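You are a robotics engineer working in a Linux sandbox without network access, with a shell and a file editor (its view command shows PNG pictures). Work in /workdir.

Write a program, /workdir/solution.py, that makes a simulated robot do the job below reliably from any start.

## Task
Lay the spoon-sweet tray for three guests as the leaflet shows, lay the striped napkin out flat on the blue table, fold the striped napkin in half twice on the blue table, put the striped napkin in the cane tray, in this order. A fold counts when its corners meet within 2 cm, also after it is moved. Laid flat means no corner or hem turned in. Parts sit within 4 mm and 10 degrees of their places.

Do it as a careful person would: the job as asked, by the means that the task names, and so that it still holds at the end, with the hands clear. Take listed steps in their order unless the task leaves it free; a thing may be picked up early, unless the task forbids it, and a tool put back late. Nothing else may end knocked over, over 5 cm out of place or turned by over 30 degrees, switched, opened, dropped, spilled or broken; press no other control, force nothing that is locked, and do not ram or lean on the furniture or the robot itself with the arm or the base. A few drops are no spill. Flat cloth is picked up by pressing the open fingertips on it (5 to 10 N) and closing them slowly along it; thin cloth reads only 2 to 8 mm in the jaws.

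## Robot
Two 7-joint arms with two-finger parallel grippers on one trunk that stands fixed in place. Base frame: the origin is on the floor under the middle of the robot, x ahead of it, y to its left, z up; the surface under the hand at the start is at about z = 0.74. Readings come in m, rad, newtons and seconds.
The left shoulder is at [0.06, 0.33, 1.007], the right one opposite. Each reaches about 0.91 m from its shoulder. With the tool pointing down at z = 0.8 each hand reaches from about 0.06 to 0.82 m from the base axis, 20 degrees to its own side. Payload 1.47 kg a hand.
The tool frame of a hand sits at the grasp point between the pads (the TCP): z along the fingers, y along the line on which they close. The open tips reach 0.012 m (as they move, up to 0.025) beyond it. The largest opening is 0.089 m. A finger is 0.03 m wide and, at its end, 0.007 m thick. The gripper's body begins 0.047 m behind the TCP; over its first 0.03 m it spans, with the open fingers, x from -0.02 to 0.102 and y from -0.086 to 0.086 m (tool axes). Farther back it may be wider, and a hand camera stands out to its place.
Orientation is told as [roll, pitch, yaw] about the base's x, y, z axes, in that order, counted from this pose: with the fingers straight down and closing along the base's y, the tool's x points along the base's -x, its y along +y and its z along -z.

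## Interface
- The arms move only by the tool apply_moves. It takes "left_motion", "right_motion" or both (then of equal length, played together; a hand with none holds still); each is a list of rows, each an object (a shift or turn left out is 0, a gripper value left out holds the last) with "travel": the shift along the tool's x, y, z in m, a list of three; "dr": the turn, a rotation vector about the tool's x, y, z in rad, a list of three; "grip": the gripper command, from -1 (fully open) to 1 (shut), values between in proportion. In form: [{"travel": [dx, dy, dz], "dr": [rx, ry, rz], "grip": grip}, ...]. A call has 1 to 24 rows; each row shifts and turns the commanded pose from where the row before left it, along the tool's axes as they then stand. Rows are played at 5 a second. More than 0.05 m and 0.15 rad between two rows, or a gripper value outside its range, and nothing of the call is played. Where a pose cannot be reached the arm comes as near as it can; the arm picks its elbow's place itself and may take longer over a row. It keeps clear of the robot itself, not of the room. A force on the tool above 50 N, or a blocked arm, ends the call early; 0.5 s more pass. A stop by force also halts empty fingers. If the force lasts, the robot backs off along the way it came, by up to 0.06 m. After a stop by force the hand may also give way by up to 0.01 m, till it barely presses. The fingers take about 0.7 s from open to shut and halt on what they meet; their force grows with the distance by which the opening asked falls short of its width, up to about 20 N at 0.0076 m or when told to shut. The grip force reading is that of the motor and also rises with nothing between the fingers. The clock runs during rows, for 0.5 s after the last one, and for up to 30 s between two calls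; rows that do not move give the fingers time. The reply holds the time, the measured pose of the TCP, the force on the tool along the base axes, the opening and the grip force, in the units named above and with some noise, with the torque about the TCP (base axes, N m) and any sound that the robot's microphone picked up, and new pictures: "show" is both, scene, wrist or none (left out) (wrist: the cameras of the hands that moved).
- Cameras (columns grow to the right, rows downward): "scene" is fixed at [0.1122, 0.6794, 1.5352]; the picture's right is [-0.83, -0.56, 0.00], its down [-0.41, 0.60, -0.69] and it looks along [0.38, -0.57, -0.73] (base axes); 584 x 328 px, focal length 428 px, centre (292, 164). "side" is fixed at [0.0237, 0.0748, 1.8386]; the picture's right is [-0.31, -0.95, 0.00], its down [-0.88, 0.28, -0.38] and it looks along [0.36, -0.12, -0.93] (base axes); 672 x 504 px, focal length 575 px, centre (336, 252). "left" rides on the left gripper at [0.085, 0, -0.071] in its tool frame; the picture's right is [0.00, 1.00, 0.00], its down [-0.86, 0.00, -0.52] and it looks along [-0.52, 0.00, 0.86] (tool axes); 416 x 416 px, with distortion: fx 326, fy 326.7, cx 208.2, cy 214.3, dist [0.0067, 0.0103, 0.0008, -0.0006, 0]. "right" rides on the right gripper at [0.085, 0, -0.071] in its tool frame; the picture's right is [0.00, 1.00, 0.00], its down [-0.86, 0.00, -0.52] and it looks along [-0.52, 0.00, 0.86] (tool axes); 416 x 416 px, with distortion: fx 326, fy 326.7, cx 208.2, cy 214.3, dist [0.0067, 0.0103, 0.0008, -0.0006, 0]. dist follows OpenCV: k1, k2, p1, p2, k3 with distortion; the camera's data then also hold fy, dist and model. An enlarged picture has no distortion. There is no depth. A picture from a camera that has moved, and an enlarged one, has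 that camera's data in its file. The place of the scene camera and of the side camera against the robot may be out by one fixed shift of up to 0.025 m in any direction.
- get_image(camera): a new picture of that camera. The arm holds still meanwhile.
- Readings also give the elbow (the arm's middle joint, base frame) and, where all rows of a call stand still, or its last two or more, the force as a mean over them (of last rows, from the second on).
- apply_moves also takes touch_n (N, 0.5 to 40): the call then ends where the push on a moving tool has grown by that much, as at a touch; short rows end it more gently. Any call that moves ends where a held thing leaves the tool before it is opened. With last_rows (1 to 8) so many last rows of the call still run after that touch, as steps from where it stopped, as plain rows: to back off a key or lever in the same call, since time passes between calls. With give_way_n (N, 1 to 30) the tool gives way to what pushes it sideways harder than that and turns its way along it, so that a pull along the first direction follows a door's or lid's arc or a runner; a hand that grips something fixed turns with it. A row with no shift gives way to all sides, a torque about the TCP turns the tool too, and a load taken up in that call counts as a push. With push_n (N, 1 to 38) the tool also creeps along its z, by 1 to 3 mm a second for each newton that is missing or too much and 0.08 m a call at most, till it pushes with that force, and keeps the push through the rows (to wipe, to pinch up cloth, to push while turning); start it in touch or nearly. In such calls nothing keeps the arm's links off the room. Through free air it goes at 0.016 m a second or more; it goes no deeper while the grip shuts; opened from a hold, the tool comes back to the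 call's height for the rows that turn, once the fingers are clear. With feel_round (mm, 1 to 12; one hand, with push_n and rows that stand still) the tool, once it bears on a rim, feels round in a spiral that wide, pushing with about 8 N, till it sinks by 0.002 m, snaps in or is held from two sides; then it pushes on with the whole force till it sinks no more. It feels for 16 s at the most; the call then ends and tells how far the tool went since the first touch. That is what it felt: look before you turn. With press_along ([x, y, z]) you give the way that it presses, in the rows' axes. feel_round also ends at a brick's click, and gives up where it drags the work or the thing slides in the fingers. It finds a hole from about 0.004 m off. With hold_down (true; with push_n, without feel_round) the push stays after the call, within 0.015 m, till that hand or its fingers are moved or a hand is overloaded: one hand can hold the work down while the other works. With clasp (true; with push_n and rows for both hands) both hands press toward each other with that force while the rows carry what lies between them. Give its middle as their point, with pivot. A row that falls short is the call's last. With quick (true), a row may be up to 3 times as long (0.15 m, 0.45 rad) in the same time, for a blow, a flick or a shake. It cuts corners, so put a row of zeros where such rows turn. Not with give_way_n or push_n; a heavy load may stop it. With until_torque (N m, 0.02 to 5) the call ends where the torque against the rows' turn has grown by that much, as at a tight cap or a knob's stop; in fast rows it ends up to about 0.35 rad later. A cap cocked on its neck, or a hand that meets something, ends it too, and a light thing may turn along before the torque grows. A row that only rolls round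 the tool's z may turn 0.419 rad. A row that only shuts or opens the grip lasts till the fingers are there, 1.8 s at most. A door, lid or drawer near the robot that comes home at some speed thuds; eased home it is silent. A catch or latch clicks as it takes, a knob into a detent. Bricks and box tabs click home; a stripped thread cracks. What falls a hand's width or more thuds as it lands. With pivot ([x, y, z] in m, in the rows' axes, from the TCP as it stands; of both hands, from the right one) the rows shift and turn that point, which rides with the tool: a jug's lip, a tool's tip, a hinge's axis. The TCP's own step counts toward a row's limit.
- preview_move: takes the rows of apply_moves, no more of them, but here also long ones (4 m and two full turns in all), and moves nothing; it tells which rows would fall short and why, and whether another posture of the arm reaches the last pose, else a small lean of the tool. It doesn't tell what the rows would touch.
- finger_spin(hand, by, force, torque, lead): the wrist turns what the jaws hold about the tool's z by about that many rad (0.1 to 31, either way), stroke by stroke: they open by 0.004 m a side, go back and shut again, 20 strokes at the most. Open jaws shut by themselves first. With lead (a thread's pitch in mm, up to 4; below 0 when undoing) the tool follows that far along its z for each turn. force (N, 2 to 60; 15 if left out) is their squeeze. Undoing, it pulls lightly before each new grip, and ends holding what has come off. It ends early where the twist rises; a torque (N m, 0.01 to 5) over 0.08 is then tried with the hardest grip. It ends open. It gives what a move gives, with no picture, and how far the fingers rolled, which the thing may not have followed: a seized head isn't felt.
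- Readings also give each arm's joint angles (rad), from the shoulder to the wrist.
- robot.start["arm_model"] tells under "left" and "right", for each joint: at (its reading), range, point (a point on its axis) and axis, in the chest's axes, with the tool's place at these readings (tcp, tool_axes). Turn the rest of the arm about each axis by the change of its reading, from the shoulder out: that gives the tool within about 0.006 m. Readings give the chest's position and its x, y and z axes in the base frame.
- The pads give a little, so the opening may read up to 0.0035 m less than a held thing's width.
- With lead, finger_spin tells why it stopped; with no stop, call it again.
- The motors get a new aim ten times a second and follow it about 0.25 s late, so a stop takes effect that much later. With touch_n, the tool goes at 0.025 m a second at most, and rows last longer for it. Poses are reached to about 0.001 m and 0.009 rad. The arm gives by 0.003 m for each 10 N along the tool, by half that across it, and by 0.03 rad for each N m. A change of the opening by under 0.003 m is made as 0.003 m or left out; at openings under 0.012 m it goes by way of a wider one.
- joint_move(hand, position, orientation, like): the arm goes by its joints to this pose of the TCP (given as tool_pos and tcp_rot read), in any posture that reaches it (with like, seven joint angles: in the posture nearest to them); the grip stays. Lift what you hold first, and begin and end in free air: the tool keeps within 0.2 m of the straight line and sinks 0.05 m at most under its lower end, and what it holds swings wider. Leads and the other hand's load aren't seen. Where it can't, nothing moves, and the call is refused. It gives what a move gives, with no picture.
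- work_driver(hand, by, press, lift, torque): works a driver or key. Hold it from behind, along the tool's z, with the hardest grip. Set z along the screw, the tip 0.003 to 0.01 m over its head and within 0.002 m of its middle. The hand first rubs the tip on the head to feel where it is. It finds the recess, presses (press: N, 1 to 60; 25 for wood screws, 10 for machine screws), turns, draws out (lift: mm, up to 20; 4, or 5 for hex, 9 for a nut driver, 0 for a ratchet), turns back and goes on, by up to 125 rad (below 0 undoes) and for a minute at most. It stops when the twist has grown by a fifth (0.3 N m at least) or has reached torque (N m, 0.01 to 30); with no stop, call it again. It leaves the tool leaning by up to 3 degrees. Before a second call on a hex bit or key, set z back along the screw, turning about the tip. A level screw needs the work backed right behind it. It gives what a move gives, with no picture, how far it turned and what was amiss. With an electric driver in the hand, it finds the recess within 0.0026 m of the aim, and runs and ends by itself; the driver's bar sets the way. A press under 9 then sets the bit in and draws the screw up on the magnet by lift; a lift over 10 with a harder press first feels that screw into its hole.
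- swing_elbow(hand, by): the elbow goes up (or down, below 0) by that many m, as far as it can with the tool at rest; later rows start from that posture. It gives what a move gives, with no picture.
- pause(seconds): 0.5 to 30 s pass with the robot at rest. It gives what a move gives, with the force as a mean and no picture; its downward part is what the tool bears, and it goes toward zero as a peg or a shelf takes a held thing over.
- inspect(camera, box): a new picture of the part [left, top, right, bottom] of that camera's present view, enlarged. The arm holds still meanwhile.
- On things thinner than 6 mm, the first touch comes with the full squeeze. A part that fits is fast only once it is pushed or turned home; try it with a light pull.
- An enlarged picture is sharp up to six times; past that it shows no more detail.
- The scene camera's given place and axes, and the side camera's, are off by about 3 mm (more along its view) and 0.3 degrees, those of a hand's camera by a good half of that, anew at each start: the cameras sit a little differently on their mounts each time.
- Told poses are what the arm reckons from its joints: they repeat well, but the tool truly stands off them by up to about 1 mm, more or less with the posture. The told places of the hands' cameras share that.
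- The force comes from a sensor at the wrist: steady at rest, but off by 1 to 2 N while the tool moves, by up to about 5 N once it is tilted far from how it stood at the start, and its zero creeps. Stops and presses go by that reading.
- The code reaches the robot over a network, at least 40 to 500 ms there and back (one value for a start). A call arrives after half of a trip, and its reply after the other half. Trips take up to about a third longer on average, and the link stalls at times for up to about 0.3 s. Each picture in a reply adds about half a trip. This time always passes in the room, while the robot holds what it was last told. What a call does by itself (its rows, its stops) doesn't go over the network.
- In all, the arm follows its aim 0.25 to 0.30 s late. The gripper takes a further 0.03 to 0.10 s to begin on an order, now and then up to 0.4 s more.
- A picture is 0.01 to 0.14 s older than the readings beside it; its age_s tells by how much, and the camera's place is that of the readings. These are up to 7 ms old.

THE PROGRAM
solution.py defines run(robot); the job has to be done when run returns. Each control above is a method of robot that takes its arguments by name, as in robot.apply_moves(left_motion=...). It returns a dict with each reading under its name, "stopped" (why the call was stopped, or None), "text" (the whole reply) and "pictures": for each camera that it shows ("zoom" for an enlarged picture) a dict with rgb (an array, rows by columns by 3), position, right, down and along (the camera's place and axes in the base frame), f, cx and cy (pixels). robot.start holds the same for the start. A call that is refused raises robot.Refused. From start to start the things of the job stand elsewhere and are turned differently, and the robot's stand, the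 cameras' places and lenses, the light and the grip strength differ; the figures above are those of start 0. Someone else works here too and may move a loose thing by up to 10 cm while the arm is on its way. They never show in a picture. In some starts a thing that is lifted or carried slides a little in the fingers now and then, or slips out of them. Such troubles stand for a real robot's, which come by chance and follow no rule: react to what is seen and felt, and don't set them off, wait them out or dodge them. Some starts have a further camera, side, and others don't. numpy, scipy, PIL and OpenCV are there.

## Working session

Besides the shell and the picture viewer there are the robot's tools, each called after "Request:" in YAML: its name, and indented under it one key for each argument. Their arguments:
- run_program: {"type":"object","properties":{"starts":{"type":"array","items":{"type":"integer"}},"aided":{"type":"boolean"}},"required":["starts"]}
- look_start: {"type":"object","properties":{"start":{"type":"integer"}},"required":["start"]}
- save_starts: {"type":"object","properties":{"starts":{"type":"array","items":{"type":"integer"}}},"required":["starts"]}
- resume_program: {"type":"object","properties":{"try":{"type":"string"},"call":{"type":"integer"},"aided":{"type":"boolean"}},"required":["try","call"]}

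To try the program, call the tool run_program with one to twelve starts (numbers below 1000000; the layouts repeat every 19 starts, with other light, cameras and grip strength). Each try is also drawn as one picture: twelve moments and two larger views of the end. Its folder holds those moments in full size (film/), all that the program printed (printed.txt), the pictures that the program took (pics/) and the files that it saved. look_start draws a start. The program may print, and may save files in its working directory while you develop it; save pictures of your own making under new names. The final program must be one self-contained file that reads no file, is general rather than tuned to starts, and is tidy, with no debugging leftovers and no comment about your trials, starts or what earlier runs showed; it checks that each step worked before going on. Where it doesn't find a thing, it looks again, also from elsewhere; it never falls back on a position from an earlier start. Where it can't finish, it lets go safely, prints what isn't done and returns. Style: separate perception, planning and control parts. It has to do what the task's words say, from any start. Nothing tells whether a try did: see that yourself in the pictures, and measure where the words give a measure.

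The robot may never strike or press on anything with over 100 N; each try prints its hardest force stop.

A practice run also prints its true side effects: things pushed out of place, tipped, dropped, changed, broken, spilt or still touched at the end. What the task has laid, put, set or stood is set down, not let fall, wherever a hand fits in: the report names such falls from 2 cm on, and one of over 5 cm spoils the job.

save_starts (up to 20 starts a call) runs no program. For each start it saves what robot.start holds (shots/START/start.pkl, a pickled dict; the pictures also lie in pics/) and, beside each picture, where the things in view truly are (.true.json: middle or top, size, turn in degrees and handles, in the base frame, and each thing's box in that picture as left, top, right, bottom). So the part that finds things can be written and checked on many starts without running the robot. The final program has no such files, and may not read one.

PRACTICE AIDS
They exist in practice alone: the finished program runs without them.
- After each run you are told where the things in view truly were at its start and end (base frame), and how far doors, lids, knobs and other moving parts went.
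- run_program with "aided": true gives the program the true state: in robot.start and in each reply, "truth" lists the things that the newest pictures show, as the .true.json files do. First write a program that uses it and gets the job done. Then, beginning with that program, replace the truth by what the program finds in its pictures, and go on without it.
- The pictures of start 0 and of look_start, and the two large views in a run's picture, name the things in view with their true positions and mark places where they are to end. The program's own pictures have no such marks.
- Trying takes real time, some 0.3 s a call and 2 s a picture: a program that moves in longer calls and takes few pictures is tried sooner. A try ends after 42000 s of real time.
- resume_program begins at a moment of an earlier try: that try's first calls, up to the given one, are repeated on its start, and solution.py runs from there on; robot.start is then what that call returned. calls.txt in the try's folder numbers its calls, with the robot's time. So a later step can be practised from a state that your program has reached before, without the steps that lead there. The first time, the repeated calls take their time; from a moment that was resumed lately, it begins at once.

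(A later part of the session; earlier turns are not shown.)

```bash
cd /workdir; cat dev/p2_perception.py
```

```text
# ======================================================================================
# Perception
# ======================================================================================

BRIGHTNESS = np.array([1.0, 1.0, 1.0]) / 3
WARMTH = np.array([1.0, 0.0, -1.0])


class View:
    """A hand camera's picture in log colours, with the table's colour as zero."""

    def __init__(self, picture, hand, tool, opening, mount):
        self.picture, self.hand, self.tool = picture, hand, tool
        self.remount(mount)
        rgb = np.log(picture["rgb"].astype(np.float32) + 8)
        self.clear = np.ones(rgb.shape[:2], np.uint8)
        for side in (-1, 1):
            self.hide(tool.p + finger_corners(opening, side) @ tool.R.T)
        blue = (rgb[..., 2] - rgb[..., 0] > 0.15) & (rgb[..., 1] - rgb[..., 0] > 0.1) & (self.clear > 0)
        table = np.median(rgb[blue], 0) if blue.sum() > 300 else np.median(rgb[..., 1]) + np.array([-0.4, 0, 0.07])
        self.colour = (rgb - table).astype(np.float32)

    def remount(self, mount):
        """Corrects the told camera place by a shift and a turn in the camera's own axes."""
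        told = np.array([self.picture[axis] for axis in ("right", "down", "along")]).T
        self.eye = np.array(self.picture["position"]) + told @ mount[:3]
        self.axes = told @ rotation(mount[3:])

    def project(self, points):
        """Pixel columns and rows of points; far outside the picture for points behind the camera."""
        p = self.picture
        local = (np.asarray(points, float) - self.eye) @ self.axes
        depth = np.maximum(local[..., 2], 1e-3)
        x, y = local[..., 0] / depth, local[..., 1] / depth
        k1, k2, p1, p2, _ = p.get("dist", np.zeros(5))
        r2 = np.minimum(x * x + y * y, 1.5)
        gain = 1 + k1 * r2 + k2 * r2 * r2
        x, y = x * gain + 2 * p1 * x * y + p2 * (r2 + 2 * x * x), y * gain + p1 * (r2 + 2 * y * y) + 2 * p2 * x * y
        uv = np.stack([p["cx"] + p["f"] * x, p["cy"] + p.get("fy", p["f"]) * y], -1) - 0.5
        return np.where(local[..., 2:] > 1e-3, np.clip(uv, -5000, 5000), -5000)

    def hide(self, corners):
        """Marks the part of the picture that a body with these corners covers."""
        corners = corners[(corners - self.eye) @ self.axes[:, 2] > 0.01]
        if len(corners) > 2:
            cv2.fillConvexPoly(self.clear, cv2.convexHull(self.project(corners).round().astype(np.int32)), 0)

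    def without(self, things):
        """The same view with all that these things cover hidden."""
        view = copy.copy(self)
        view.clear = self.clear.copy()
        for thing in things:
            view.hide(thing.corners(0.002))
        return view

    def sees(self, points):
        """The share of these points that is in sight."""
        return self.sample(np.reshape(points, (1, -1, 3)))[1].mean()

    def sample(self, points):
        """Colours at a two-dimensional array of points, and where they are in sight."""
        uv = self.project(points).astype(np.float32)
        colour = cv2.remap(self.colour, uv, None, cv2.INTER_LINEAR, borderMode=cv2.BORDER_REPLICATE)
        return colour, cv2.remap(self.clear, uv, None, cv2.INTER_NEAREST) > 0


def finger_corners(opening, side):
    tip = tip_length(opening)
    return np.array([[x, side * (opening / 2 + y), tip - z] for x in (-0.017, 0.017)
                     for y, z in ((-0.001, -0.002), (0.009, -0.002), (-0.001, 0.045), (0.03, 0.045))])


@dataclass
class Edge:
    """A level edge of a thing, in the thing's frame. `contrast` weighs the colours so that they rise outward.
    An edge that tops a `wall` is sharp only where that wall faces away from the camera."""
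    points: np.ndarray
    normals: np.ndarray
    contrast: np.ndarray
    height: float
    wall: bool = False


def rings(circles, contrast, height, count=32):
    normals = heading(np.arange(count) * 2 * np.pi / count).T
    return Edge(np.vstack([np.array([x, y]) + r * normals for x, y, r in circles]),
                np.tile(normals, (len(circles), 1)), np.array(contrast), height)


def frames(centres, half, contrast, height, spacing, wall=False):
    points, normals = [], []
    for centre, axis, side in itertools.product(centres, (0, 1), (-1, 1)):
        normal = side * np.eye(2)[axis]
        count = max(2, round(2 * half[1 - axis] / spacing))
        for along in np.linspace(-1, 1, count + 2)[1:-1] * half[1 - axis]:
            points.append(np.array(centre) + normal * half[axis] + np.eye(2)[1 - axis] * along)
            normals.append(normal)
    return Edge(np.array(points), np.array(normals), np.array(contrast), height, wall)


@dataclass
class Kind:
    """What one kind of thing looks like, and the room it takes: a box with rounded corners."""
    name: str
    half: tuple
    radius: float
    height: float
    warmth: tuple = (0.0, 0.0)
    least_match: float = 0.5
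    period: float = 0.0
    edges: list = field(default_factory=list)


@dataclass(eq=False)
class Thing:
    kind: Kind
    xy: np.ndarray
    yaw: float = 0.0
    lift: float = 0.0
    score: float = 0.0

    def outward(self, points):
        """Points of the thing's frame in the base frame."""
        return self.xy + np.asarray(points) @ turn2(self.yaw).T

    def inward(self, points):
        return (np.asarray(points)[..., :2] - self.xy) @ turn2(self.yaw)

    def gap(self, points):
        """Level distance of points from the thing; below zero inside it."""
        over = np.abs(self.inward(points)) - self.kind.half
        return np.linalg.norm(np.maximum(over, 0), axis=-1) + np.minimum(over.max(-1), 0) - self.kind.radius

    def corners(self, margin=0.0):
        around = heading(np.arange(0.5, 12) * np.pi / 6).T
        outline = self.outward(np.sign(around) * self.kind.half + around * (self.kind.radius + margin))
        return np.vstack([lifted(outline, self.lift + h) for h in (0.0, self.kind.height + margin)])


CORK_TOP, POCKET_FLOOR, RACK_TOP = 0.016, 0.008, 0.042
POCKETS = {"jar": [(0.1, 0.0359)],
           "glass": [(x, 0.0359) for x in (0.025, -0.04, -0.105)],
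           "dish": [(x, -0.0341) for x in (0.025, -0.04, -0.105)]}
POCKET_RADIUS = {"jar": 0.0258, "glass": 0.0211, "dish": 0.0191}
SLOTS = [(-0.024, 0.0), (0.0, 0.0), (0.024, 0.0)]
RACK_AT = np.array([0.0991, -0.0357])
LIGHTER, COOLER = np.array([0.5, 0.5, 0.0]), np.array([-0.7, 0.0, 0.7])

TRAY = Kind("serving tray", (0.145, 0.075), 0.0, 0.022, (0.5, 3.0), 0.3, 2 * np.pi,
            [rings([(*xy, POCKET_RADIUS[name]) for name in POCKETS for xy in POCKETS[name]], LIGHTER, CORK_TOP, count=20),
             frames([(0, 0)], (0.1446, 0.0747), (-0.4, 0.0, 1.0), 0.0208, 0.008, wall=True),
             frames([RACK_AT], (0.0357, 0.0107), (0.0, -1.0, 0.15), RACK_TOP - 0.0004, 0.004),
             frames(RACK_AT + SLOTS, (0.0051, 0.0025), LIGHTER, RACK_TOP, 0.003)])
JAR = Kind("jar", (0, 0), 0.0245, 0.068, (0.7, 3.0), 0.3, 0.0, [rings([(0, 0, 0.0225)], (-0.9, 0.0, 0.1), 0.0675)])
GLASS = Kind("glass", (0, 0), 0.024, 0.075, (-0.25, 0.4), 0.2, 0.0,
             [rings([(0, 0, 0.0218)], -LIGHTER, 0.075), rings([(0, 0, 0.0239)], LIGHTER, 0.075)])
DISH = Kind("dish", (0, 0), 0.029, 0.032, (0.22, 0.95), 0.4, 0.0, [rings([(0, 0, 0.0263)], (-0.9, -0.3, 0.5), 0.0313)])
BLOCK = Kind("fork block", (0.042, 0.022), 0.0, 0.034, (0.6, 3.0), 0.35, np.pi,
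             [frames([(0, 0)], (0.042, 0.022), COOLER, 0.0074, 0.003)])
BASKET = Kind("cane tray", (0.095, 0.095), 0.0, 0.022, (0.35, 3.0), 0.5, np.pi / 2,
              [frames([(0, 0)], (0.095, 0.095), COOLER, 0.022, 0.008, wall=True)])
LEAFLET = Kind("leaflet", (0.1, 0.21), 0.0, 0.0, (0.25, 3.0), 0.25, 2 * np.pi,
               [Edge(np.array([(-0.1, y) for y in np.linspace(-0.205, 0.205, 60)]), np.tile((-1.0, 0.0), (60, 1)),
                     np.array([-0.2, -0.4, -0.4]), 0.002)])
RACK = Kind("rack", (0.036, 0.0105), 0.0, RACK_TOP, period=np.pi,
            edges=[frames([(0, 0)], (0.0357, 0.0107), (0.0, -1.0, 0.15), RACK_TOP - 0.0004, 0.004),
                   frames(SLOTS, (0.0051, 0.0025), LIGHTER, RACK_TOP, 0.003)])
POCKET = {name: Kind("pocket", (0, 0), radius, CORK_TOP, edges=[rings([(0, 0, radius)], LIGHTER, CORK_TOP)])
          for name, radius in POCKET_RADIUS.items()}
FORK = Kind("fork", (0.0, 0.004), 0.0055, 0.104)
FORK_FOOT_IN_BLOCK, FORK_FOOT_IN_RACK = 0.008, 0.016
PART_COUNTS = ((JAR, 1), (DISH, 3), (GLASS, 3))


class Grid:
    """Square cells over a part of the table; rows run along x."""

    def __init__(self, low, high, cell):
        self.low, self.cell = np.array(low, float), cell
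        self.shape = tuple(np.ceil((np.array(high) - low) / cell).astype(int))
        self.xy = self.low + np.moveaxis(np.indices(self.shape), 0, -1) * cell

    @staticmethod
    def around(xy, reach, cell):
        return Grid(np.array(xy) - reach, np.array(xy) + reach, cell)

    def read(self, layer, points):
        index = np.clip(np.round((np.asarray(points)[..., :2] - self.low) / self.cell).astype(int), 0, np.array(self.shape) - 1)
        return layer[index[..., 0], index[..., 1]]


def edge_field(views, grid, edge):
    """The direction of an edge's colour step at each cell, as the mean over the views that see the cell."""
    total, count = np.zeros(grid.shape + (2,), np.float32), np.zeros(grid.shape, np.float32)
    for view in views:
        colour, seen = view.sample(lifted(grid.xy, edge.height))
        shade = (colour @ edge.contrast).astype(np.float32)
        step = np.stack([cv2.Sobel(shade, -1, 0, 1), cv2.Sobel(shade, -1, 1, 0)], -1) / 4
        seen = cv2.erode(seen.astype(np.uint8), None)
        total += step * (seen / np.sqrt((step ** 2).sum(-1) + 0.12 ** 2))[..., None]
        count += seen
    return total / np.maximum(count, 1)[..., None]


def colour_field(views, grid, height, test):
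    """At each cell, the share of the views seeing it in which its colour passes a test."""
    total, count = np.zeros(grid.shape, np.float32), np.zeros(grid.shape, np.float32)
    for view in views:
        colour, seen = view.sample(lifted(grid.xy, height))
        total += seen & test(colour)
        count += seen
    return total / np.maximum(count, 1)


def gather(layer, offsets, weights, cell):
    """At each cell, the weighted mean of a layer at these offsets from it."""
    cells = np.round(offsets / cell).astype(int)
    middle = np.abs(cells).max()
    kernel = np.zeros((2 * middle + 1,) * 2, np.float32)
    np.add.at(kernel, tuple(cells.T + middle), weights / len(cells))
    return cv2.filter2D(layer, -1, kernel, borderType=cv2.BORDER_CONSTANT)


def find(views, kind, grid, table, count=1, yaws=None, taken=()):
    """The places on the table, best first, where a kind's edges and colour match and no `taken` thing stands."""
    edges = kind.edges[:2]
    if yaws is None:
        yaws = np.arange(0, max(kind.period, 1e-6), 1.5 * grid.cell / (np.hypot(*kind.half) + kind.radius))
    fields = [edge_field(views, grid, edge) for edge in edges]
    top = colour_field(views, grid, kind.height, lambda c: (c @ WARMTH > kind.warmth[0]) & (c @ WARMTH < kind.warmth[1]))
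    spots = np.mgrid[-1:1:7j, -1:1:7j].reshape(2, -1).T * (0.7 * np.array(kind.half) + 0.55 * kind.radius)
    best, best_yaw = np.zeros(grid.shape), np.zeros(grid.shape)
    for yaw in yaws:
        turn = turn2(yaw)
        score = sum(gather(steps[..., axis], edge.points @ turn.T, edge.normals @ turn[axis], grid.cell)
                    for edge, steps in zip(edges, fields) for axis in (0, 1)) / len(edges)
        score *= gather(top, spots @ turn.T, 1.0, grid.cell)
        best_yaw[score > best] = yaw
        best = np.maximum(best, score)
    best[table.gap(grid.xy) > 0.005] = 0
    found = []
    while len(found) < count:
        for thing in (*taken, *found[-1:]):
            best[thing.gap(grid.xy) < 0.7 * (min(kind.half) + kind.radius)] = 0
        cell = np.unravel_index(best.argmax(), grid.shape)
        if best[cell] < kind.least_match:
            break
        found.append(fit(views, Thing(kind, grid.xy[cell], best_yaw[cell])))
        found[-1].match = best[cell]
    return found


def sight_edges(view, thing, reach):
    """Looks for the thing's edges within reach of where they should be.
    Gives the model's points, normals and heights, the rays on which they were found, and how many are in sight."""
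    offsets = np.linspace(-reach, reach, 33)
    pixel = dist(view.eye, lifted(thing.xy, thing.lift + thing.kind.height)) / view.picture["f"]
    blur = max(0.6 * pixel / (offsets[1] - offsets[0]), 0.7)
    columns, in_sight = [], 0
    for edge in thing.kind.edges:
        points, normals = thing.outward(edge.points), edge.normals @ turn2(thing.yaw).T
        line = lifted(points[:, None] + offsets[:, None] * normals[:, None], thing.lift + edge.height)
        colour, seen = view.sample(line)
        seen = seen.all(1) & ~(edge.wall & (((view.eye[:2] - points) * normals).sum(1) > 0))
        step = ndimage.gaussian_filter1d(colour @ edge.contrast, blur, axis=1, order=1, mode="nearest")
        peak, rows = step.argmax(1), np.arange(len(points))
        good = seen & (peak > 0) & (peak < len(offsets) - 1) & (step[rows, peak] * blur > 0.015)
        rays = (line[rows, peak] - view.eye) @ view.axes
        columns.append([a[good] for a in (edge.points, edge.normals, np.full(len(points), edge.height), rays)])
        in_sight += seen.sum()
    return [np.concatenate(parts) for parts in zip(*columns)], in_sight


def misfit(view, sighting, thing):
    """How far the sighted edges lie outside the thing's, in pixels."""
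    points, normals, heights, rays = sighting
    rays = rays @ view.axes.T
    rays = rays * ((TABLE_Z + thing.lift + heights - view.eye[2]) / rays[:, 2])[:, None]
    off = ((thing.inward(view.eye + rays) - points) * normals).sum(1)
    return off * view.picture["f"] / np.linalg.norm(rays, axis=1)


FREE, UNTURNED = (20, 20, 2), (300, 300, 1000)
MOUNT_TRUST = (400, 400, 400, 200, 200, 200)


def fit(views, guess, reaches=(0.006, 0.003, 0.002), trust=FREE, mount=None):
    """Moves a thing onto its edges in the views; its score is the share of the edge points in sight that agree.
    `trust` weighs the guess's x, y and yaw. With `mount`, the camera's correction is fitted too, in place."""
    def placed(x):
        return Thing(guess.kind, guess.xy + x[:2], guess.yaw + x[2] * (guess.kind.period > 0), guess.lift)

    def residuals(x):
        if mount is not None:
            mount[:] = x[3:]
            for view in views:
                view.remount(mount)
        return np.concatenate([misfit(view, s, placed(x)) for view, (s, _) in zip(views, sightings)] + [x * prior])

    x = np.concatenate([np.zeros(3), [] if mount is None else mount])
    prior = np.array(trust + MOUNT_TRUST)[:len(x)]
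    for reach in reaches:
        sightings = [sight_edges(view, placed(x), reach) for view in views]
        x = optimize.least_squares(residuals, x, loss="cauchy", f_scale=max(0.6, 200 * reach), x_scale=1 / prior).x
    thing = placed(x)
    agreeing = (np.abs(residuals(x)[:-len(x)]) < 1.5).sum()
    thing.score = agreeing / max(sum(n for _, n in sightings), min(40, 0.4 * sum(len(e.points) for e in guess.kind.edges)))
    return thing


def is_table(colour):
    return (np.abs(colour @ WARMTH) < 0.22) & (np.abs(colour @ [-0.5, 1.0, -0.5]) < 0.12)


def find_table(views, grid):
    """The table top, as the box around the largest patch of its colour."""
    blue = ndimage.binary_opening(colour_field(views, grid, 0.0, is_table) > 0.7, iterations=3)
    labels, _ = ndimage.label(blue)
    patch = grid.xy[labels == np.argmax(np.bincount(labels[blue]))]
    centre, size, angle = cv2.minAreaRect(patch.astype(np.float32))
    return Thing(Kind("table", np.array(size) / 2, 0.0, 0.0), np.array(centre), np.radians(angle))


class Scene:
    """What is known about the things on the table."""
    AREA = (0.12, -0.74), (1.0, 0.82)

    def __init__(self):
        self.table = self.tray = self.block = self.basket = self.leaflet = None
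        self.loose, self.seated = [], []
        self.forks_in_block, self.forks_in_rack = list(SLOTS), []

    def seat(self, kind, place):
        return Thing(kind, self.tray.outward(place), self.tray.yaw, POCKET_FLOOR)

    def rack(self):
        return Thing(RACK, self.tray.outward(RACK_AT), self.tray.yaw)

    def block_fork(self, slot):
        return Thing(FORK, self.block.outward(slot), self.block.yaw, FORK_FOOT_IN_BLOCK)

    def rack_fork(self, slot):
        return Thing(FORK, self.tray.outward(RACK_AT + slot), self.tray.yaw, FORK_FOOT_IN_RACK)

    def standing(self):
        """The things that stand on the table itself."""
        return [thing for thing in (self.tray, self.basket, self.leaflet, self.block, *self.loose) if thing]

    def upright(self):
        """The parts that can hide something of the tray or the fork block."""
        return (self.loose + [self.seat(*seat) for seat in self.seated]
                + [self.block_fork(slot) for slot in self.forks_in_block if self.block]
                + [self.rack_fork(slot) for slot in self.forks_in_rack])

    def solids(self):
        """All that a hand has to keep clear of."""
        solids = self.upright() + [thing for thing in (self.tray, self.block, self.basket) if thing]
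        if self.tray:
            solids.append(self.rack())
        if self.leaflet:
            solids += [Thing(Kind("leaflet", (0.1 - 0.015 * step, 0.215), 0.0, 0.046 * (step + 1)),
                             self.leaflet.outward((0.015 * step, 0)), self.leaflet.yaw) for step in range(6)]
        return solids

    def survey(self, views):
        """Finds all things anew in views from high up. Tells whether nothing is missing."""
        def best(kind, cell, count=1, yaws=None):
            return find(views, kind, Grid(*self.AREA, cell), self.table, count, yaws, self.standing())

        self.table = find_table(views, Grid(*self.AREA, 0.004))
        known, self.loose = (self.tray, self.basket, self.leaflet, self.block), []
        self.tray = self.block = self.basket = self.leaflet = None
        near = None if known[0] is None else known[0].yaw + np.arange(-1, 1, 0.03)
        self.tray = (best(TRAY, 0.003, yaws=near) or known[:1])[0]
        self.basket = (best(BASKET, 0.003) or known[1:2])[0]
        self.leaflet = (best(LEAFLET, 0.004, yaws=np.arange(-0.8, 0.8, 0.025)) or known[2:3])[0]
        near = None if known[3] is None else known[3].yaw + np.arange(-1.5, 1.5, 0.06)
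        self.block = (best(BLOCK, 0.002, yaws=near) or known[3:])[0]
        for kind, count in PART_COUNTS:
            self.loose += best(kind, 0.0015, count - sum(seat[0] is kind for seat in self.seated))
        return all((self.tray, self.basket, self.block)) and len(self.loose) + len(self.seated) == 7

    def refresh(self, view, thing, held=()):
        """Brings a thing up to date from a close view, also if it was moved. Tells whether it was found."""
        views = [view.without([other for other in (*self.upright(), *held) if other is not thing])]
        found = fit(views, thing, (0.009, 0.004, 0.002))
        if found.score < 0.7:
            yaws = thing.yaw + np.arange(-0.8, 0.8, 0.03) if thing.kind.period else None
            grid = Grid.around(thing.xy, 0.15 + np.hypot(*thing.kind.half), 0.003 if thing.kind.half[0] > 0.05 else 0.0015)
            others = [other for other in self.standing() if other is not thing]
            found = max([found, *find(views, thing.kind, grid, self.table, 1, yaws, others)], key=lambda t: t.score)
        note('   refresh', thing.kind.name, found.xy, found.xy - thing.xy, found.yaw - thing.yaw, found.score)
        if found.score >= 0.5:
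            thing.xy, thing.yaw = found.xy, found.yaw
        return found.score >= 0.5

    def align_tray(self, view, landmark, held):
        """Shifts the tray by what a view shows of one of its pockets or its rack. Tells whether that was seen."""
        found = fit([view.without([*self.upright(), held])], landmark, (0.006, 0.003, 0.0015), UNTURNED)
        note('   align', (found.xy - landmark.xy) * 1000, found.score)
        if found.score >= 0.65:
            self.tray.xy = self.tray.xy + found.xy - landmark.xy
        return found.score >= 0.65
```

```bash
cd /workdir; cat dev/p3_planning.py dev/p4_control.py
```

```text
# ======================================================================================
# Planning
# ======================================================================================

PARKED = {"left": Pose([0.25, 0.62, 1.10], 4.1), "right": Pose([0.25, -0.62, 1.10], 2.2)}
SURVEY_SPOTS = {"left": [(0.38, 0.32), (0.38, 0.08), (0.62, 0.08), (0.62, 0.32), (0.62, 0.55), (0.38, 0.55)],
                "right": [(0.38, -0.45), (0.62, -0.45), (0.62, -0.18), (0.38, -0.18)]}
TILTS = (0.0, -0.2, 0.2, -0.4, 0.4, -0.55)
TILT_COST = 5.0


@dataclass
class Grip:
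    """How a kind is held: its width, the room left on each side before and after, and how high the fingertips are."""
    width: float
    room_before: float
    room_after: float
    tips_at: float

    def opening(self, room):
        return self.width + 2 * room

    def holds(self, opening):
        return abs(opening - self.width + 0.0015) < 0.004


GRIPS = {"jar": Grip(0.049, 0.008, 0.004, 0.032), "glass": Grip(0.0475, 0.008, 0.004, 0.047),
         "dish": Grip(0.058, 0.007, 0.003, 0.018), "fork": Grip(0.0105, 0.01, 0.007, 0.072)}


def hand_points(opening):
    """Points on the outside of fingers, gripper, camera and wrist, in the tool's frame."""
    tip = tip_length(opening)
    points = [(x, side * min(opening / 2 + out, 0.086), tip - back) for side in (-1, 1) for x in (-0.015, 0, 0.015)
              for out, back in ((0, 0), (0.007, 0), (0.013, 0.01), (0.013, 0.025), (0.014, 0.04),
                                (0.022, 0.052), (0.034, 0.064), (0.048, 0.078))]
    points += [(x, y, -0.047) for x in (-0.022, 0, 0.022) for y in np.linspace(-0.05, 0.05, 5)]
    points += [(x, y, z) for x, z in ((-0.046, -0.07), (0.068, -0.06), (0.09, -0.052), (0.103, -0.075))
               for y in (-0.018, 0, 0.018)]
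    points += [(*(0.055 * heading(angle)), z) for angle in np.arange(8) * np.pi / 4 for z in (-0.11, -0.17, -0.24)]
    return np.array(points)


def clearance(poses, body, solids):
    """For each pose, the least distance from points that ride with the tool to the solids."""
    points = np.array([pose.p + body @ pose.R.T for pose in poses])
    least = np.full(len(poses), 1.0)
    for solid in solids:
        if solid.gap(np.array([pose.xy for pose in poses])).min() > 0.2:
            continue
        gap, over = solid.gap(points), points[..., 2] - TABLE_Z - solid.lift - solid.kind.height
        apart = np.hypot(np.maximum(gap, 0), np.maximum(over, 0)) + np.minimum(np.maximum(gap, over), 0)
        least = np.minimum(least, apart.min(1))
    return least


def apart_from(solids, thing):
    """The solids without the thing itself, what it stands on, and the forks in its row."""
    return [solid for solid in solids if solid.gap(thing.xy) > (0.05 if solid.kind is thing.kind is FORK else 0)]


def grasp_pose(thing, yaw, tilt):
    grip = GRIPS[thing.kind.name]
    rise = (tip_length(grip.width) if abs(tilt) < 0.3 or grip.tips_at < 0.02 else 0.018) * np.cos(tilt)
    rise += 0.015 * abs(np.sin(tilt)) * (grip.tips_at < 0.02)
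    return Pose(lifted(thing.xy, thing.lift + grip.tips_at + rise), yaw, heading(yaw) * tilt)


def best_grasp(hand, thing, tilt, room, solids):
    """The cheapest way to have the open jaws around a thing, and its cost."""
    yaws = thing.yaw + np.arange(0, 2 * np.pi, np.pi if thing.kind is FORK else np.pi / 36)
    poses = [grasp_pose(thing, yaw, tilt) for yaw in yaws]
    reach = np.array([min(reach_margin(hand, pose), reach_margin(hand, pose.moved(up=0.11))) for pose in poses])
    clear = clearance(poses, hand_points(GRIPS[thing.kind.name].opening(room)), apart_from(solids, thing))
    twist = np.array([abs(arm_posture(hand, pose)[2] - np.pi) for pose in poses])
    cost = (2e4 * np.maximum(0.015 - clear, 0) ** 2 + 50 * (clear < 0.001) + 40 * np.maximum(0.03 - reach, 0)
            + 1000 * (reach < 0) + 0.1 * twist + TILT_COST * abs(tilt))
    return poses[cost.argmin()], cost.min()


@dataclass
class Transfer:
    hand: str
    tilt: float
    pick: Pose
    place: Pose
    cost: float


def plan_transfer(part, goal, solids, hands=HANDS):
    """Chooses the hand, its tilt, and how it stands at a part and at the part's goal."""
    grip, plans = GRIPS[part.kind.name], []
    for tilt in TILTS:
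        if plans and min(plan.cost for plan in plans) < 2 * TILT_COST * abs(tilt):
            continue
        for hand in hands:
            pick, pick_cost = best_grasp(hand, part, tilt, grip.room_before, solids)
            place, place_cost = best_grasp(hand, goal, tilt, grip.room_after, apart_from(solids, part))
            plans.append(Transfer(hand, tilt, pick, place, pick_cost + place_cost + 0.3 * (hand == "right")))
    return min(plans, key=lambda plan: plan.cost)


def plan_route(hand, start, goal, body, solids, margin=0.02):
    """Poses that lead up, across and down, no higher than the things in between ask for."""
    goal = wound(hand, goal)
    count = int(max(dist(start.xy, goal.xy) / 0.02, abs(goal.yaw - start.yaw) / 0.2)) + 2
    line = [start.mix(goal, t) for t in np.linspace(0, 1, count)]
    nearest = min(0.26, *(dist(pose.xy, SHOULDER[hand][:2]) for pose in (start, goal)))
    for i, pose in enumerate(line):
        out = pose.xy - SHOULDER[hand][:2]
        line[i] = pose.moved(unit(out) * max(nearest - np.linalg.norm(out), 0))
    height = min(start.height, goal.height)
    while height < 0.36 and clearance([pose.at_height(height) for pose in line], body, solids).min() < margin:
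        height += 0.01
    first, last = max(start.height, height), max(goal.height, height)
    across = [line[i].at_height(first + (last - first) * i / (count - 1)) for i in (*range(0, count - 1, 6), count - 1)]
    return across + [goal]


def survey_pose(hand, spot, slant):
    return viewing_pose(lifted(spot, 0), 0.47, bearing(spot - SHOULDER[hand][:2]) + np.pi, slant, 0.08)


def calibration_poses(hand, tray, solids):
    """Upright poses over the tray, at two heights and turned both ways."""
    out = tray.xy - SHOULDER[hand][:2]
    for radius, low in itertools.product(np.arange(min(np.linalg.norm(out), 0.68), 0.3, -0.01), (0.11, 0.15, 0.19)):
        spot = SHOULDER[hand][:2] + unit(out) * radius
        poses = [Pose(lifted(spot, low + rise), bearing(out) + turn * np.pi)
                 for turn, rise in ((0.5, 0.13), (0.5, 0.0), (1.0, 0.0), (1.5, 0.0), (1.5, 0.13))]
        if (min(reach_margin(hand, pose) for pose in poses) > 0.01
                and clearance(poses, hand_points(MAX_OPENING), solids).min() > 0.015):
            break
    return poses


# ======================================================================================
# Control
# ======================================================================================

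ROW_TIME = 0.2
ROWS_PER_CALL = 24
ROW_TURN = 0.14


def grip_command(opening):
    return float(np.clip(1 - 2 * opening / MAX_OPENING, -1, 1))


class Arms:
    """Moves the hands along straight stretches and keeps the newest readings."""

    def __init__(self, robot):
        self.robot = robot
        self.readings = robot.start

    def pose(self, hand):
        p = np.array(self.readings[hand + "_tool_pos"])
        R = Rotation.from_euler("xyz", self.readings[hand + "_tcp_rot"]).as_matrix() @ TOOL_DOWN
        last_joint = self.readings[hand + "_joint angles"][6] * (1 if hand == "left" else -1)
        return Pose.from_axes(p, R, bearing(p - 0.2 * R[:, 2] - SHOULDER[hand]) + np.pi + last_joint)

    def opening(self, hand):
        return self.readings[hand + "_width"]

    def squeeze(self, hand):
        return self.readings[hand + "_grip_force"]

    def force(self, hand):
        return np.array(self.readings[hand + "_ft_force"])

    def play(self, rows, **options):
        """Plays rows and tells how the call ended: done, touch, lost, short or blocked."""
        self.readings = self.robot.apply_moves(**{hand + "_motion": r for hand, r in rows.items()}, **options)
        stopped = self.readings["stopped"]
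        if stopped:
            return "touch" if "as was asked" in stopped else "lost" if "held" in stopped else "blocked"
        return "short" if "out of reach" in self.readings["text"] else "done"

    def rows(self, ways, speed, opening=None):
        """Rows of equal number that take each hand through its poses."""
        tracks = {hand: [self.pose(hand)] for hand in ways}
        for goals in zip(*ways.values()):
            goals = {hand: wound(hand, goal) for hand, goal in zip(ways, goals)}
            steps = 1
            for hand, b in goals.items():
                a = tracks[hand][-1]
                steps = max(steps, dist(a.p, b.p) / (speed * ROW_TIME),
                            (abs(b.yaw - a.yaw) + dist(a.lean, b.lean)) / ROW_TURN)
            steps = int(np.ceil(steps))
            for hand, b in goals.items():
                a = tracks[hand][-1]
                tracks[hand] += [a.mix(b, (i + 1) / steps) for i in range(steps)]
        grip = {} if opening is None else {"grip": grip_command(opening)}
        return {hand: [dict(grip, travel=(a.R.T @ (b.p - a.p)).tolist(),
                            dr=Rotation.from_matrix(a.R.T @ b.R).as_rotvec().tolist())
                       for a, b in zip(track, track[1:])] for hand, track in tracks.items()}

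    def follow(self, ways, speed=0.22, opening=None, **options):
        rows = self.rows(ways, speed, opening)
        count = len(next(iter(rows.values())))
        for first in range(0, count, ROWS_PER_CALL):
            outcome = self.play({hand: r[first:first + ROWS_PER_CALL] for hand, r in rows.items()}, **options)
            if outcome != "done":
                return outcome
        return "done"

    def go(self, hand, *poses, **options):
        return self.follow({hand: poses}, **options)

    def settle(self, hand, pose, point=(0.0, 0.0, 0.0), tolerance=0.0004):
        """Takes out what the joints' friction leaves of a move, judged at a point that rides with the tool."""
        for _ in range(4):
            now = self.pose(hand)
            off = pose.p + pose.R @ point - now.p - now.R @ point
            if np.linalg.norm(off * [1, 1, 0.3]) < tolerance:
                break
            self.go(hand, now.at(now.p + off))

    def set_opening(self, hands, opening, rows=2, **options):
        """Opens or shuts the jaws evenly over a number of rows."""
        ramps = {hand: np.linspace(grip_command(self.opening(hand)), grip_command(opening), rows + 1)[1:]
                 for hand in hands}
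        return self.play({hand: [{"grip": float(g)} for g in ramp] for hand, ramp in ramps.items()}, **options)

    def rest(self, seconds=0.5):
        self.readings = self.robot.pause(seconds=seconds)

    def raise_elbow(self, hand):
        """Swings the elbow back over the line from shoulder to hand if it has drifted aside."""
        pose = self.pose(hand)
        ahead = unit((pose.p - 0.247 * pose.R[:, 2] - SHOULDER[hand])[:2])
        elbow = np.array(self.readings[hand + "_elbow"]) - SHOULDER[hand]
        if abs(ahead[0] * elbow[1] - ahead[1] * elbow[0]) > 0.06:
            try:
                self.readings = self.robot.swing_elbow(hand=hand, by=0.15)
            except self.robot.Refused:
                pass

    def picture(self, hand):
        return self.robot.get_image(camera=hand)["pictures"][hand]


class Setback(Exception):
    """An attempt that failed in a way that another one may mend."""


def persist(complaint, step, *arguments, attempts=6):
    """Repeats a step after each setback, and gives up with the complaint in the end."""
    for _ in range(attempts):
        try:
            return step(*arguments)
        except Setback as setback:
            note('SETBACK', setback)
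            reason = setback
    raise Trouble(f"{complaint}: {reason}")


class Bench:
    """The arms, their cameras and the scene: looking, and getting about."""

    def __init__(self, robot):
        self.arms, self.scene = Arms(robot), Scene()
        self.mounts = {hand: np.zeros(6) for hand in HANDS}
        self.calibrated = set()

    def look(self, hand):
        return View(self.arms.picture(hand), hand, self.arms.pose(hand), self.arms.opening(hand), self.mounts[hand])

    def travel(self, hand, goal, opening=None, load=np.zeros((0, 3)), solids=None):
        """Takes a hand, with the points of its load, over whatever stands in between."""
        start = self.arms.pose(hand)
        body = np.vstack([hand_points(self.arms.opening(hand) if opening is None else opening), load])
        route = plan_route(hand, start, goal, body, self.scene.solids() if solids is None else solids)
        if opening is not None and route[0].height > start.height + 0.005:
            self.arms.go(hand, route[0])
        outcome = self.arms.go(hand, *route, opening=opening)
        if outcome == "short":
            self.arms.raise_elbow(hand)
            outcome = self.arms.go(hand, *route[-2:])
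        return outcome

    def park(self, hand):
        if dist(self.arms.pose(hand).p, PARKED[hand].p) > 0.02:
            self.travel(hand, PARKED[hand])

    def take_turn(self, hand):
        """Clears the table for one hand."""
        self.park(HANDS[hand == "left"])

    def survey(self):
        """Looks the whole table over with both hands, from other places again while something is missing."""
        arms, views = self.arms, []
        arms.follow({hand: [arms.pose(hand).at_height(0.36)] for hand in HANDS})
        arms.follow({hand: [survey_pose(hand, SURVEY_SPOTS[hand][0], 0.1)] for hand in HANDS}, opening=MAX_OPENING)
        for shift, slant in ((0.0, 0.1), (0.06, -0.1)):
            for hand in HANDS:
                arms.raise_elbow(hand)
                for spot in SURVEY_SPOTS[hand]:
                    arms.go(hand, survey_pose(hand, np.add(spot, shift), slant))
                    views.append(self.look(hand))
                arms.go(hand, PARKED[hand])
            if self.scene.survey(views[-10:]):
                break
        note('survey', [(t.kind.name, t.xy, round(t.yaw, 2), round(getattr(t, 'match', 0), 2)) for t in self.scene.standing()])
        return views

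    def calibrate(self, hand):
        """Finds how a hand's camera truly sits, from views of the tray with the tool turned on the spot."""
        if hand in self.calibrated:
            return
        views = []
        for pose in calibration_poses(hand, self.scene.tray, self.scene.solids()):
            self.travel(hand, pose, MAX_OPENING)
            view, before = self.look(hand), self.scene.tray.xy
            if self.scene.refresh(view, self.scene.tray):
                views = (views if dist(before, self.scene.tray.xy) < 0.009 else []) + [view.without(self.scene.upright())]
        if len(views) >= 3:
            tray = fit(views, self.scene.tray, (0.008, 0.004, 0.002, 0.002), mount=self.mounts[hand])
            self.scene.tray.xy, self.scene.tray.yaw = tray.xy, tray.yaw
            self.calibrated.add(hand)
            note('mount', hand, self.mounts[hand] * 1000, tray.score)
```

```bash
cd /workdir; cat dev/p5_tray.py dev/p9_run.py dev/debug.py dev/build.py
```

```text
HOVER = 0.095
PROBES = [np.array(step) * (0.0016, 0.002) for step in sorted(
    itertools.product(range(-4, 5), range(-2, 3)), key=lambda step: np.hypot(step[0], 1.7 * step[1]))][:23]


@dataclass
class Hold:
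    """A part in the jaws: where its foot and its outline are in the tool's frame."""
    part: Thing
    plan: Transfer
    grasp: Pose
    foot: np.ndarray
    outline: np.ndarray


class TrayLayer:
    """Sets the jar, the glasses, the dishes and the forks into the serving tray."""

    def __init__(self, bench):
        self.bench, self.arms, self.scene = bench, bench.arms, bench.scene

    def lay(self):
        for kind in (JAR, GLASS, DISH):
            for place in POCKETS[kind.name]:
                persist(f"a {kind.name} is not in its pocket", self.seat_part, kind, place)
        for slot in SLOTS:
            persist("a fork is not in the rack", self.stand_fork, slot)

    def seat_part(self, kind, place):
        scene = self.scene
        parts = [part for part in scene.loose if part.kind is kind]
        if not parts:
            self.bench.survey()
            raise Setback("it is not to be seen")
        part = min(parts, key=lambda part: (part.lift == 0, dist(part.xy, scene.tray.xy)))
        hold = self.pick(part, lambda: part, lambda: scene.seat(kind, place))
        scene.loose.remove(part)
        self.put(hold, lambda: scene.seat(kind, place))
        found = scene.seat(kind, place)
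        seen = scene.refresh(self.bench.look(hold.plan.hand), found)
        note('SEATED', kind.name, (found.xy - scene.seat(kind, place).xy) * 1000, seen)
        if seen and dist(found.xy, scene.seat(kind, place).xy) > 0.004:
            scene.loose.append(found)
            raise Setback("it does not sit in it")
        scene.seated.append((kind, place))

    def stand_fork(self, slot):
        scene = self.scene
        if not scene.forks_in_block:
            raise Trouble("a fork is not in the rack: none is left in the block")
        source = scene.forks_in_block[0]
        hold = self.pick(scene.block, lambda: scene.block_fork(source), lambda: scene.rack_fork(slot))
        scene.forks_in_block.remove(source)
        self.put(hold, lambda: scene.rack_fork(slot))
        scene.forks_in_rack.append(slot)
        view = self.bench.look(hold.plan.hand)

    def hover_over(self, mark, part, goal):
        """Plans a part's transfer and brings the open hand over it, again if a close look shows things moved."""
        bench, scene = self.bench, self.scene
        grip = GRIPS[part().kind.name]
        for _ in range(4):
            plan = plan_transfer(part(), goal(), scene.solids())
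            note('PLAN', part().kind.name, plan)
            planned = [thing.xy for thing in scene.standing()]
            bench.take_turn(plan.hand)
            bench.calibrate(plan.hand)
            bench.travel(plan.hand, plan.pick.moved(up=HOVER), grip.opening(grip.room_before))
            view = bench.look(plan.hand)
            if not scene.refresh(view, mark):
                bench.survey()
                raise Setback("it is not where it was")
            for thing in scene.loose:
                if thing is not mark and dist(thing.xy, mark.xy) < 0.15 and view.sees(thing.corners()) > 0.8:
                    scene.refresh(view, thing)
            if max(dist(xy, thing.xy) for xy, thing in zip(planned, scene.standing())) < 0.012:
                return plan
        raise Setback("it is never found where it was last seen")

    def pick(self, mark, part, goal):
        """Grips a part, whose place follows from the `mark`; `part` and `goal` tell where they are now."""
        arms, plan = self.arms, self.hover_over(mark, part, goal)
        part, hand = part(), plan.hand
        grip = GRIPS[part.kind.name]
        yaw = plan.pick.yaw + (wrap(part.yaw - plan.pick.yaw, np.pi) if part.kind is FORK else 0)
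        grasp = grasp_pose(part, yaw, plan.tilt)
        above = grasp.moved(up=part.kind.height - grip.tips_at + 0.006)
        arms.go(hand, above)
        arms.settle(hand, above, tolerance=0.001)
        if arms.go(hand, grasp, touch_n=8) != "done":
            arms.go(hand, grasp.moved(up=HOVER))
            raise Setback("the fingers met something")
        arms.settle(hand, grasp)
        arms.set_opening([hand], max(grip.width - 0.009, 0), rows=5)
        if not grip.holds(arms.opening(hand)):
            self.let_go(hand, grip.opening(grip.room_before))
            raise Setback("the jaws missed it")
        grasp = arms.pose(hand)
        return Hold(part, plan, grasp, (lifted(part.xy, part.lift) - grasp.p) @ grasp.R * [1, 0, 1],
                    (part.corners() - grasp.p) @ grasp.R)

    def let_go(self, hand, opening):
        arms = self.arms
        arms.set_opening([hand], opening, rows=4)
        arms.go(hand, arms.pose(hand).moved(up=0.04), speed=0.08)
        arms.go(hand, arms.pose(hand).moved(up=HOVER - 0.04))

    def in_hand(self, hold):
        """The held part as it stands now."""
        pose = self.arms.pose(hold.plan.hand)
        foot = pose.p + pose.R @ hold.foot
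        return Thing(hold.part.kind, foot[:2], pose.yaw, foot[2] - TABLE_Z)

    def check_hold(self, hold):
        hand = hold.plan.hand
        if not GRIPS[hold.part.kind.name].holds(self.arms.opening(hand)):
            self.bench.survey()
            raise Setback("it slipped from the fingers")

    def held_over(self, hold, goal, height, offset=(0.0, 0.0)):
        """The pose that holds a part's foot at a height over its goal, offset along the tool's level axes."""
        yaw = hold.plan.place.yaw + (wrap(goal.yaw - hold.plan.place.yaw, np.pi) if goal.kind is FORK else 0)
        pose = Pose([0, 0, 0], yaw, heading(yaw) * hold.plan.tilt)
        return pose.at(lifted(goal.xy + turn2(yaw) @ offset, height) - pose.R @ hold.foot)

    def aim(self, hold, goal, rim):
        """Holds a part over its goal as a close look shows it; looks from higher up if the tray is not there."""
        bench, scene, hand = self.bench, self.scene, hold.plan.hand
        for rise in (0.13, 0.2, None):
            bench.travel(hand, self.held_over(hold, goal(), rim + 0.06), load=hold.outline)
            self.check_hold(hold)
            landmark = scene.rack() if goal().kind is FORK else Thing(POCKET[goal().kind.name], goal().xy)
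            if scene.align_tray(bench.look(hand), landmark, self.in_hand(hold)) or not rise:
                return
            bench.travel(hand, self.held_over(hold, goal(), rim + rise), load=hold.outline)
            scene.refresh(bench.look(hand), scene.tray, [self.in_hand(hold)])

    def probe(self, hold, start, lowest):
        """Lowers a part from a pose until it touches. Gives its foot's height then, or None without a touch."""
        arms, hand = self.arms, hold.plan.hand
        touched = arms.go(hand, start, touch_n=5) != "done"
        if not touched:
            arms.settle(hand, start, hold.foot)
            down = lowest - self.in_hand(hold).lift
            touched = arms.go(hand, arms.pose(hand).moved(up=down), speed=0.007, touch_n=3) != "done"
        self.check_hold(hold)
        return self.in_hand(hold).lift if touched else None

    def put(self, hold, goal):
        """Carries a part to its goal and lowers it, at places round about while it meets the rim.
        A part may have slid in the jaws, so a step between two touches tells the floor as well as its height does."""
        arms, hand, grip = self.arms, hold.plan.hand, GRIPS[hold.part.kind.name]
        rim, floor = RACK_TOP if hold.part.kind is FORK else CORK_TOP, goal().lift
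        arms.go(hand, arms.pose(hand).moved(up=0.045), speed=0.08)
        self.check_hold(hold)
        offsets, touches, clear = list(PROBES), [], rim + 0.012
        for count in range(len(PROBES)):
            if not touches or count % 6 == 3:
                self.aim(hold, goal, rim)
            offset = offsets.pop(0)
            depth = self.probe(hold, self.held_over(hold, goal(), clear, offset), floor - 0.005)
            note('DOWN', hold.part.kind.name, count, offset * 1000, depth or 0.0)
            if depth is None or depth > rim + 0.018:
                arms.go(hand, arms.pose(hand).moved(up=0.03), speed=0.05)
                offsets, touches = list(PROBES), []
                continue
            if depth < rim - 0.005 or any(0.004 < other - depth < rim - floor + 0.003 for other, _ in touches):
                return self.let_go(hand, grip.opening(grip.room_after))
            lower = [spot for other, spot in touches if depth - other > 0.004]
            offsets = lower[:1] + offsets
            touches = [(depth, offset)] + ([] if lower else touches)
            clear = depth + 0.004 + (rim - floor) * (depth < floor + 0.018)
            arms.go(hand, arms.pose(hand).moved(up=clear - depth), speed=0.05)
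        self.put_back(hold)
        raise Setback("it does not go in")

    def put_back(self, hold):
        """Sets a part down where it was taken from."""
        part, hand, grip = hold.part, hold.plan.hand, GRIPS[hold.part.kind.name]
        self.bench.travel(hand, hold.grasp.moved(up=0.05), load=hold.outline)
        self.probe(hold, hold.grasp.moved(up=0.035), part.lift - 0.005)
        self.let_go(hand, grip.opening(grip.room_after))
        if part.kind is FORK:
            self.scene.forks_in_block.insert(0, min(SLOTS, key=lambda slot: dist(self.scene.block.outward(slot), part.xy)))
        else:
            self.scene.loose.append(part)


def run(robot):
    bench = Bench(robot)
    try:
        bench.survey()
        TrayLayer(bench).lay()
        for hand in HANDS:
            bench.park(hand)
    except Trouble as trouble:
        print("Not done:", trouble)

# ---- debug wrapper (not in the final program)
import pickle as _pk, time as _time, builtins as _bi, traceback as _tb
_log = open('log.txt', 'w'); _T0 = _time.time()
def note(*a):
    with np.printoptions(precision=4, suppress=True, linewidth=200):
        _bi.print(*[round(x, 4) if isinstance(x, float) else x for x in a], file=_log); _log.flush()
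Pose.__repr__ = lambda s: 'P(%.4f %.4f h%.4f y%.2f l%.2f,%.2f)' % (s.p[0], s.p[1], s.p[2]-TABLE_Z, s.yaw, *s.lean)
class Spy:
    def __init__(s, robot):
        s._r = robot; s.start = robot.start; s.Refused = robot.Refused; s.n = 0; s.last = robot.start; s.truth = robot.start.get('truth'); s.tag = ''
    def __getattr__(s, name):
        f = getattr(s._r, name)
        def call(**kw):
            rep = f(**kw); s.n += 1
            import sys
            fr = sys._getframe(1); chain = []
            while fr and len(chain) < 9: chain.append(fr.f_code.co_name); fr = fr.f_back
            chain = [c for c in chain if c not in ('play', 'follow', 'go', 'picture', 'run', '_run', '<module>', '_run_code', '_run_module_as_main','<listcomp>','<genexpr>')][:3]
            if 'time_s' in rep:
                s.last = rep; A = Arms(s); A.readings = rep
                hs = [h for h in HANDS if h + '_motion' in kw or kw.get('hand') == h] or (list(HANDS) if name == 'pause' else [])
                ex = [l[:30]+'..'+l[-80:] if 'reach' in l else l[:75] for l in rep['text'].split('\n') if not l.startswith(('time_s','left_','right_','chest','left joints','right joints','stops so'))]
                ex = ['touch' if 'force on the tool changed' in e else e for e in ex]
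                note('  #%d t%.0f/%.0f %s' % (s.n, rep['time_s'], _time.time()-_T0, '<'.join(chain)), *['%s %r F%s w%.4f g%.0f' % (h[0].upper(), A.pose(h), str(rep[h+'_ft_force']).replace(' ',''), rep[h+'_width'], rep[h+'_grip_force']) for h in hs], *ex)
            for k, p in rep.get('pictures', {}).items():
                s.truth = rep.get('truth')
                _pk.dump(dict(p, truth=rep.get('truth'), camera=kw.get('camera'), box=kw.get('box'), readings={a: b for a, b in s.last.items() if a.startswith(('left_', 'right_', 'time'))}, chain=chain), open('c%03d.pkl' % s.n, 'wb'))
                nap = [t for t in rep.get('truth') or [] if t['name'] == 'striped napkin']
                note('  #%d pic %s %s' % (s.n, kw.get('camera'), '<'.join(chain)), *([str(nap[0]['own_corners']).replace(' ',''), nap[0]['lies_open']] if nap and s.tag == 'cloth' else []))
            return rep
        return call
_refresh = Scene.refresh
def _spy_refresh(self, view, thing, held=()):
    masked = view.without([o for o in (*self.upright(), *held) if o is not thing]); before = (thing.xy, thing.yaw)
    r = _refresh(self, view, thing, held)
    n = _SPY[0].n; _pk.dump(dict(n=n, kind=thing.kind.name, before=before, after=(thing.xy, thing.yaw), lift=thing.lift, clear=np.packbits(masked.clear), eye=view.eye, axes=view.axes, ok=r), open('f%03d_%s.pk' % (n, thing.kind.name[-4:]), 'wb'))
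    return r
Scene.refresh = _spy_refresh
_align = Scene.align_tray
def _spy_align(self, view, landmark, held):
    masked = view.without([*self.upright(), held]); b = self.tray.xy; r = _align(self, view, landmark, held); n = _SPY[0].n
    _pk.dump(dict(n=n, kind=landmark.kind.name, radius=landmark.kind.radius, before=(landmark.xy, landmark.yaw), after=(landmark.xy + self.tray.xy - b, landmark.yaw), lift=0, clear=np.packbits(masked.clear), eye=view.eye, axes=view.axes, ok=r), open('f%03d_align.pk' % n, 'wb'))
    return r
Scene.align_tray = _spy_align
_SPY = []
_run = run
def run(robot):
    try:
        _SPY.append(Spy(robot)); return _run(_SPY[0])
    except Exception:
        note(_tb.format_exc()); raise
import sys,glob,re
args=sys.argv[1:]
src=''.join(open(f).read() for f in sorted(glob.glob('/workdir/dev/p[0-9]*.py')))
if 'final' in args:
    src=re.sub(r'(?m)^\s*note\(.*\)\n','',src)
else:
    for a in args: src+='\n'+open(a).read()
    src+=open('/workdir/dev/debug.py').read()
open('/workdir/solution.py','w').write(src)
compile(src,'solution.py','exec')
```

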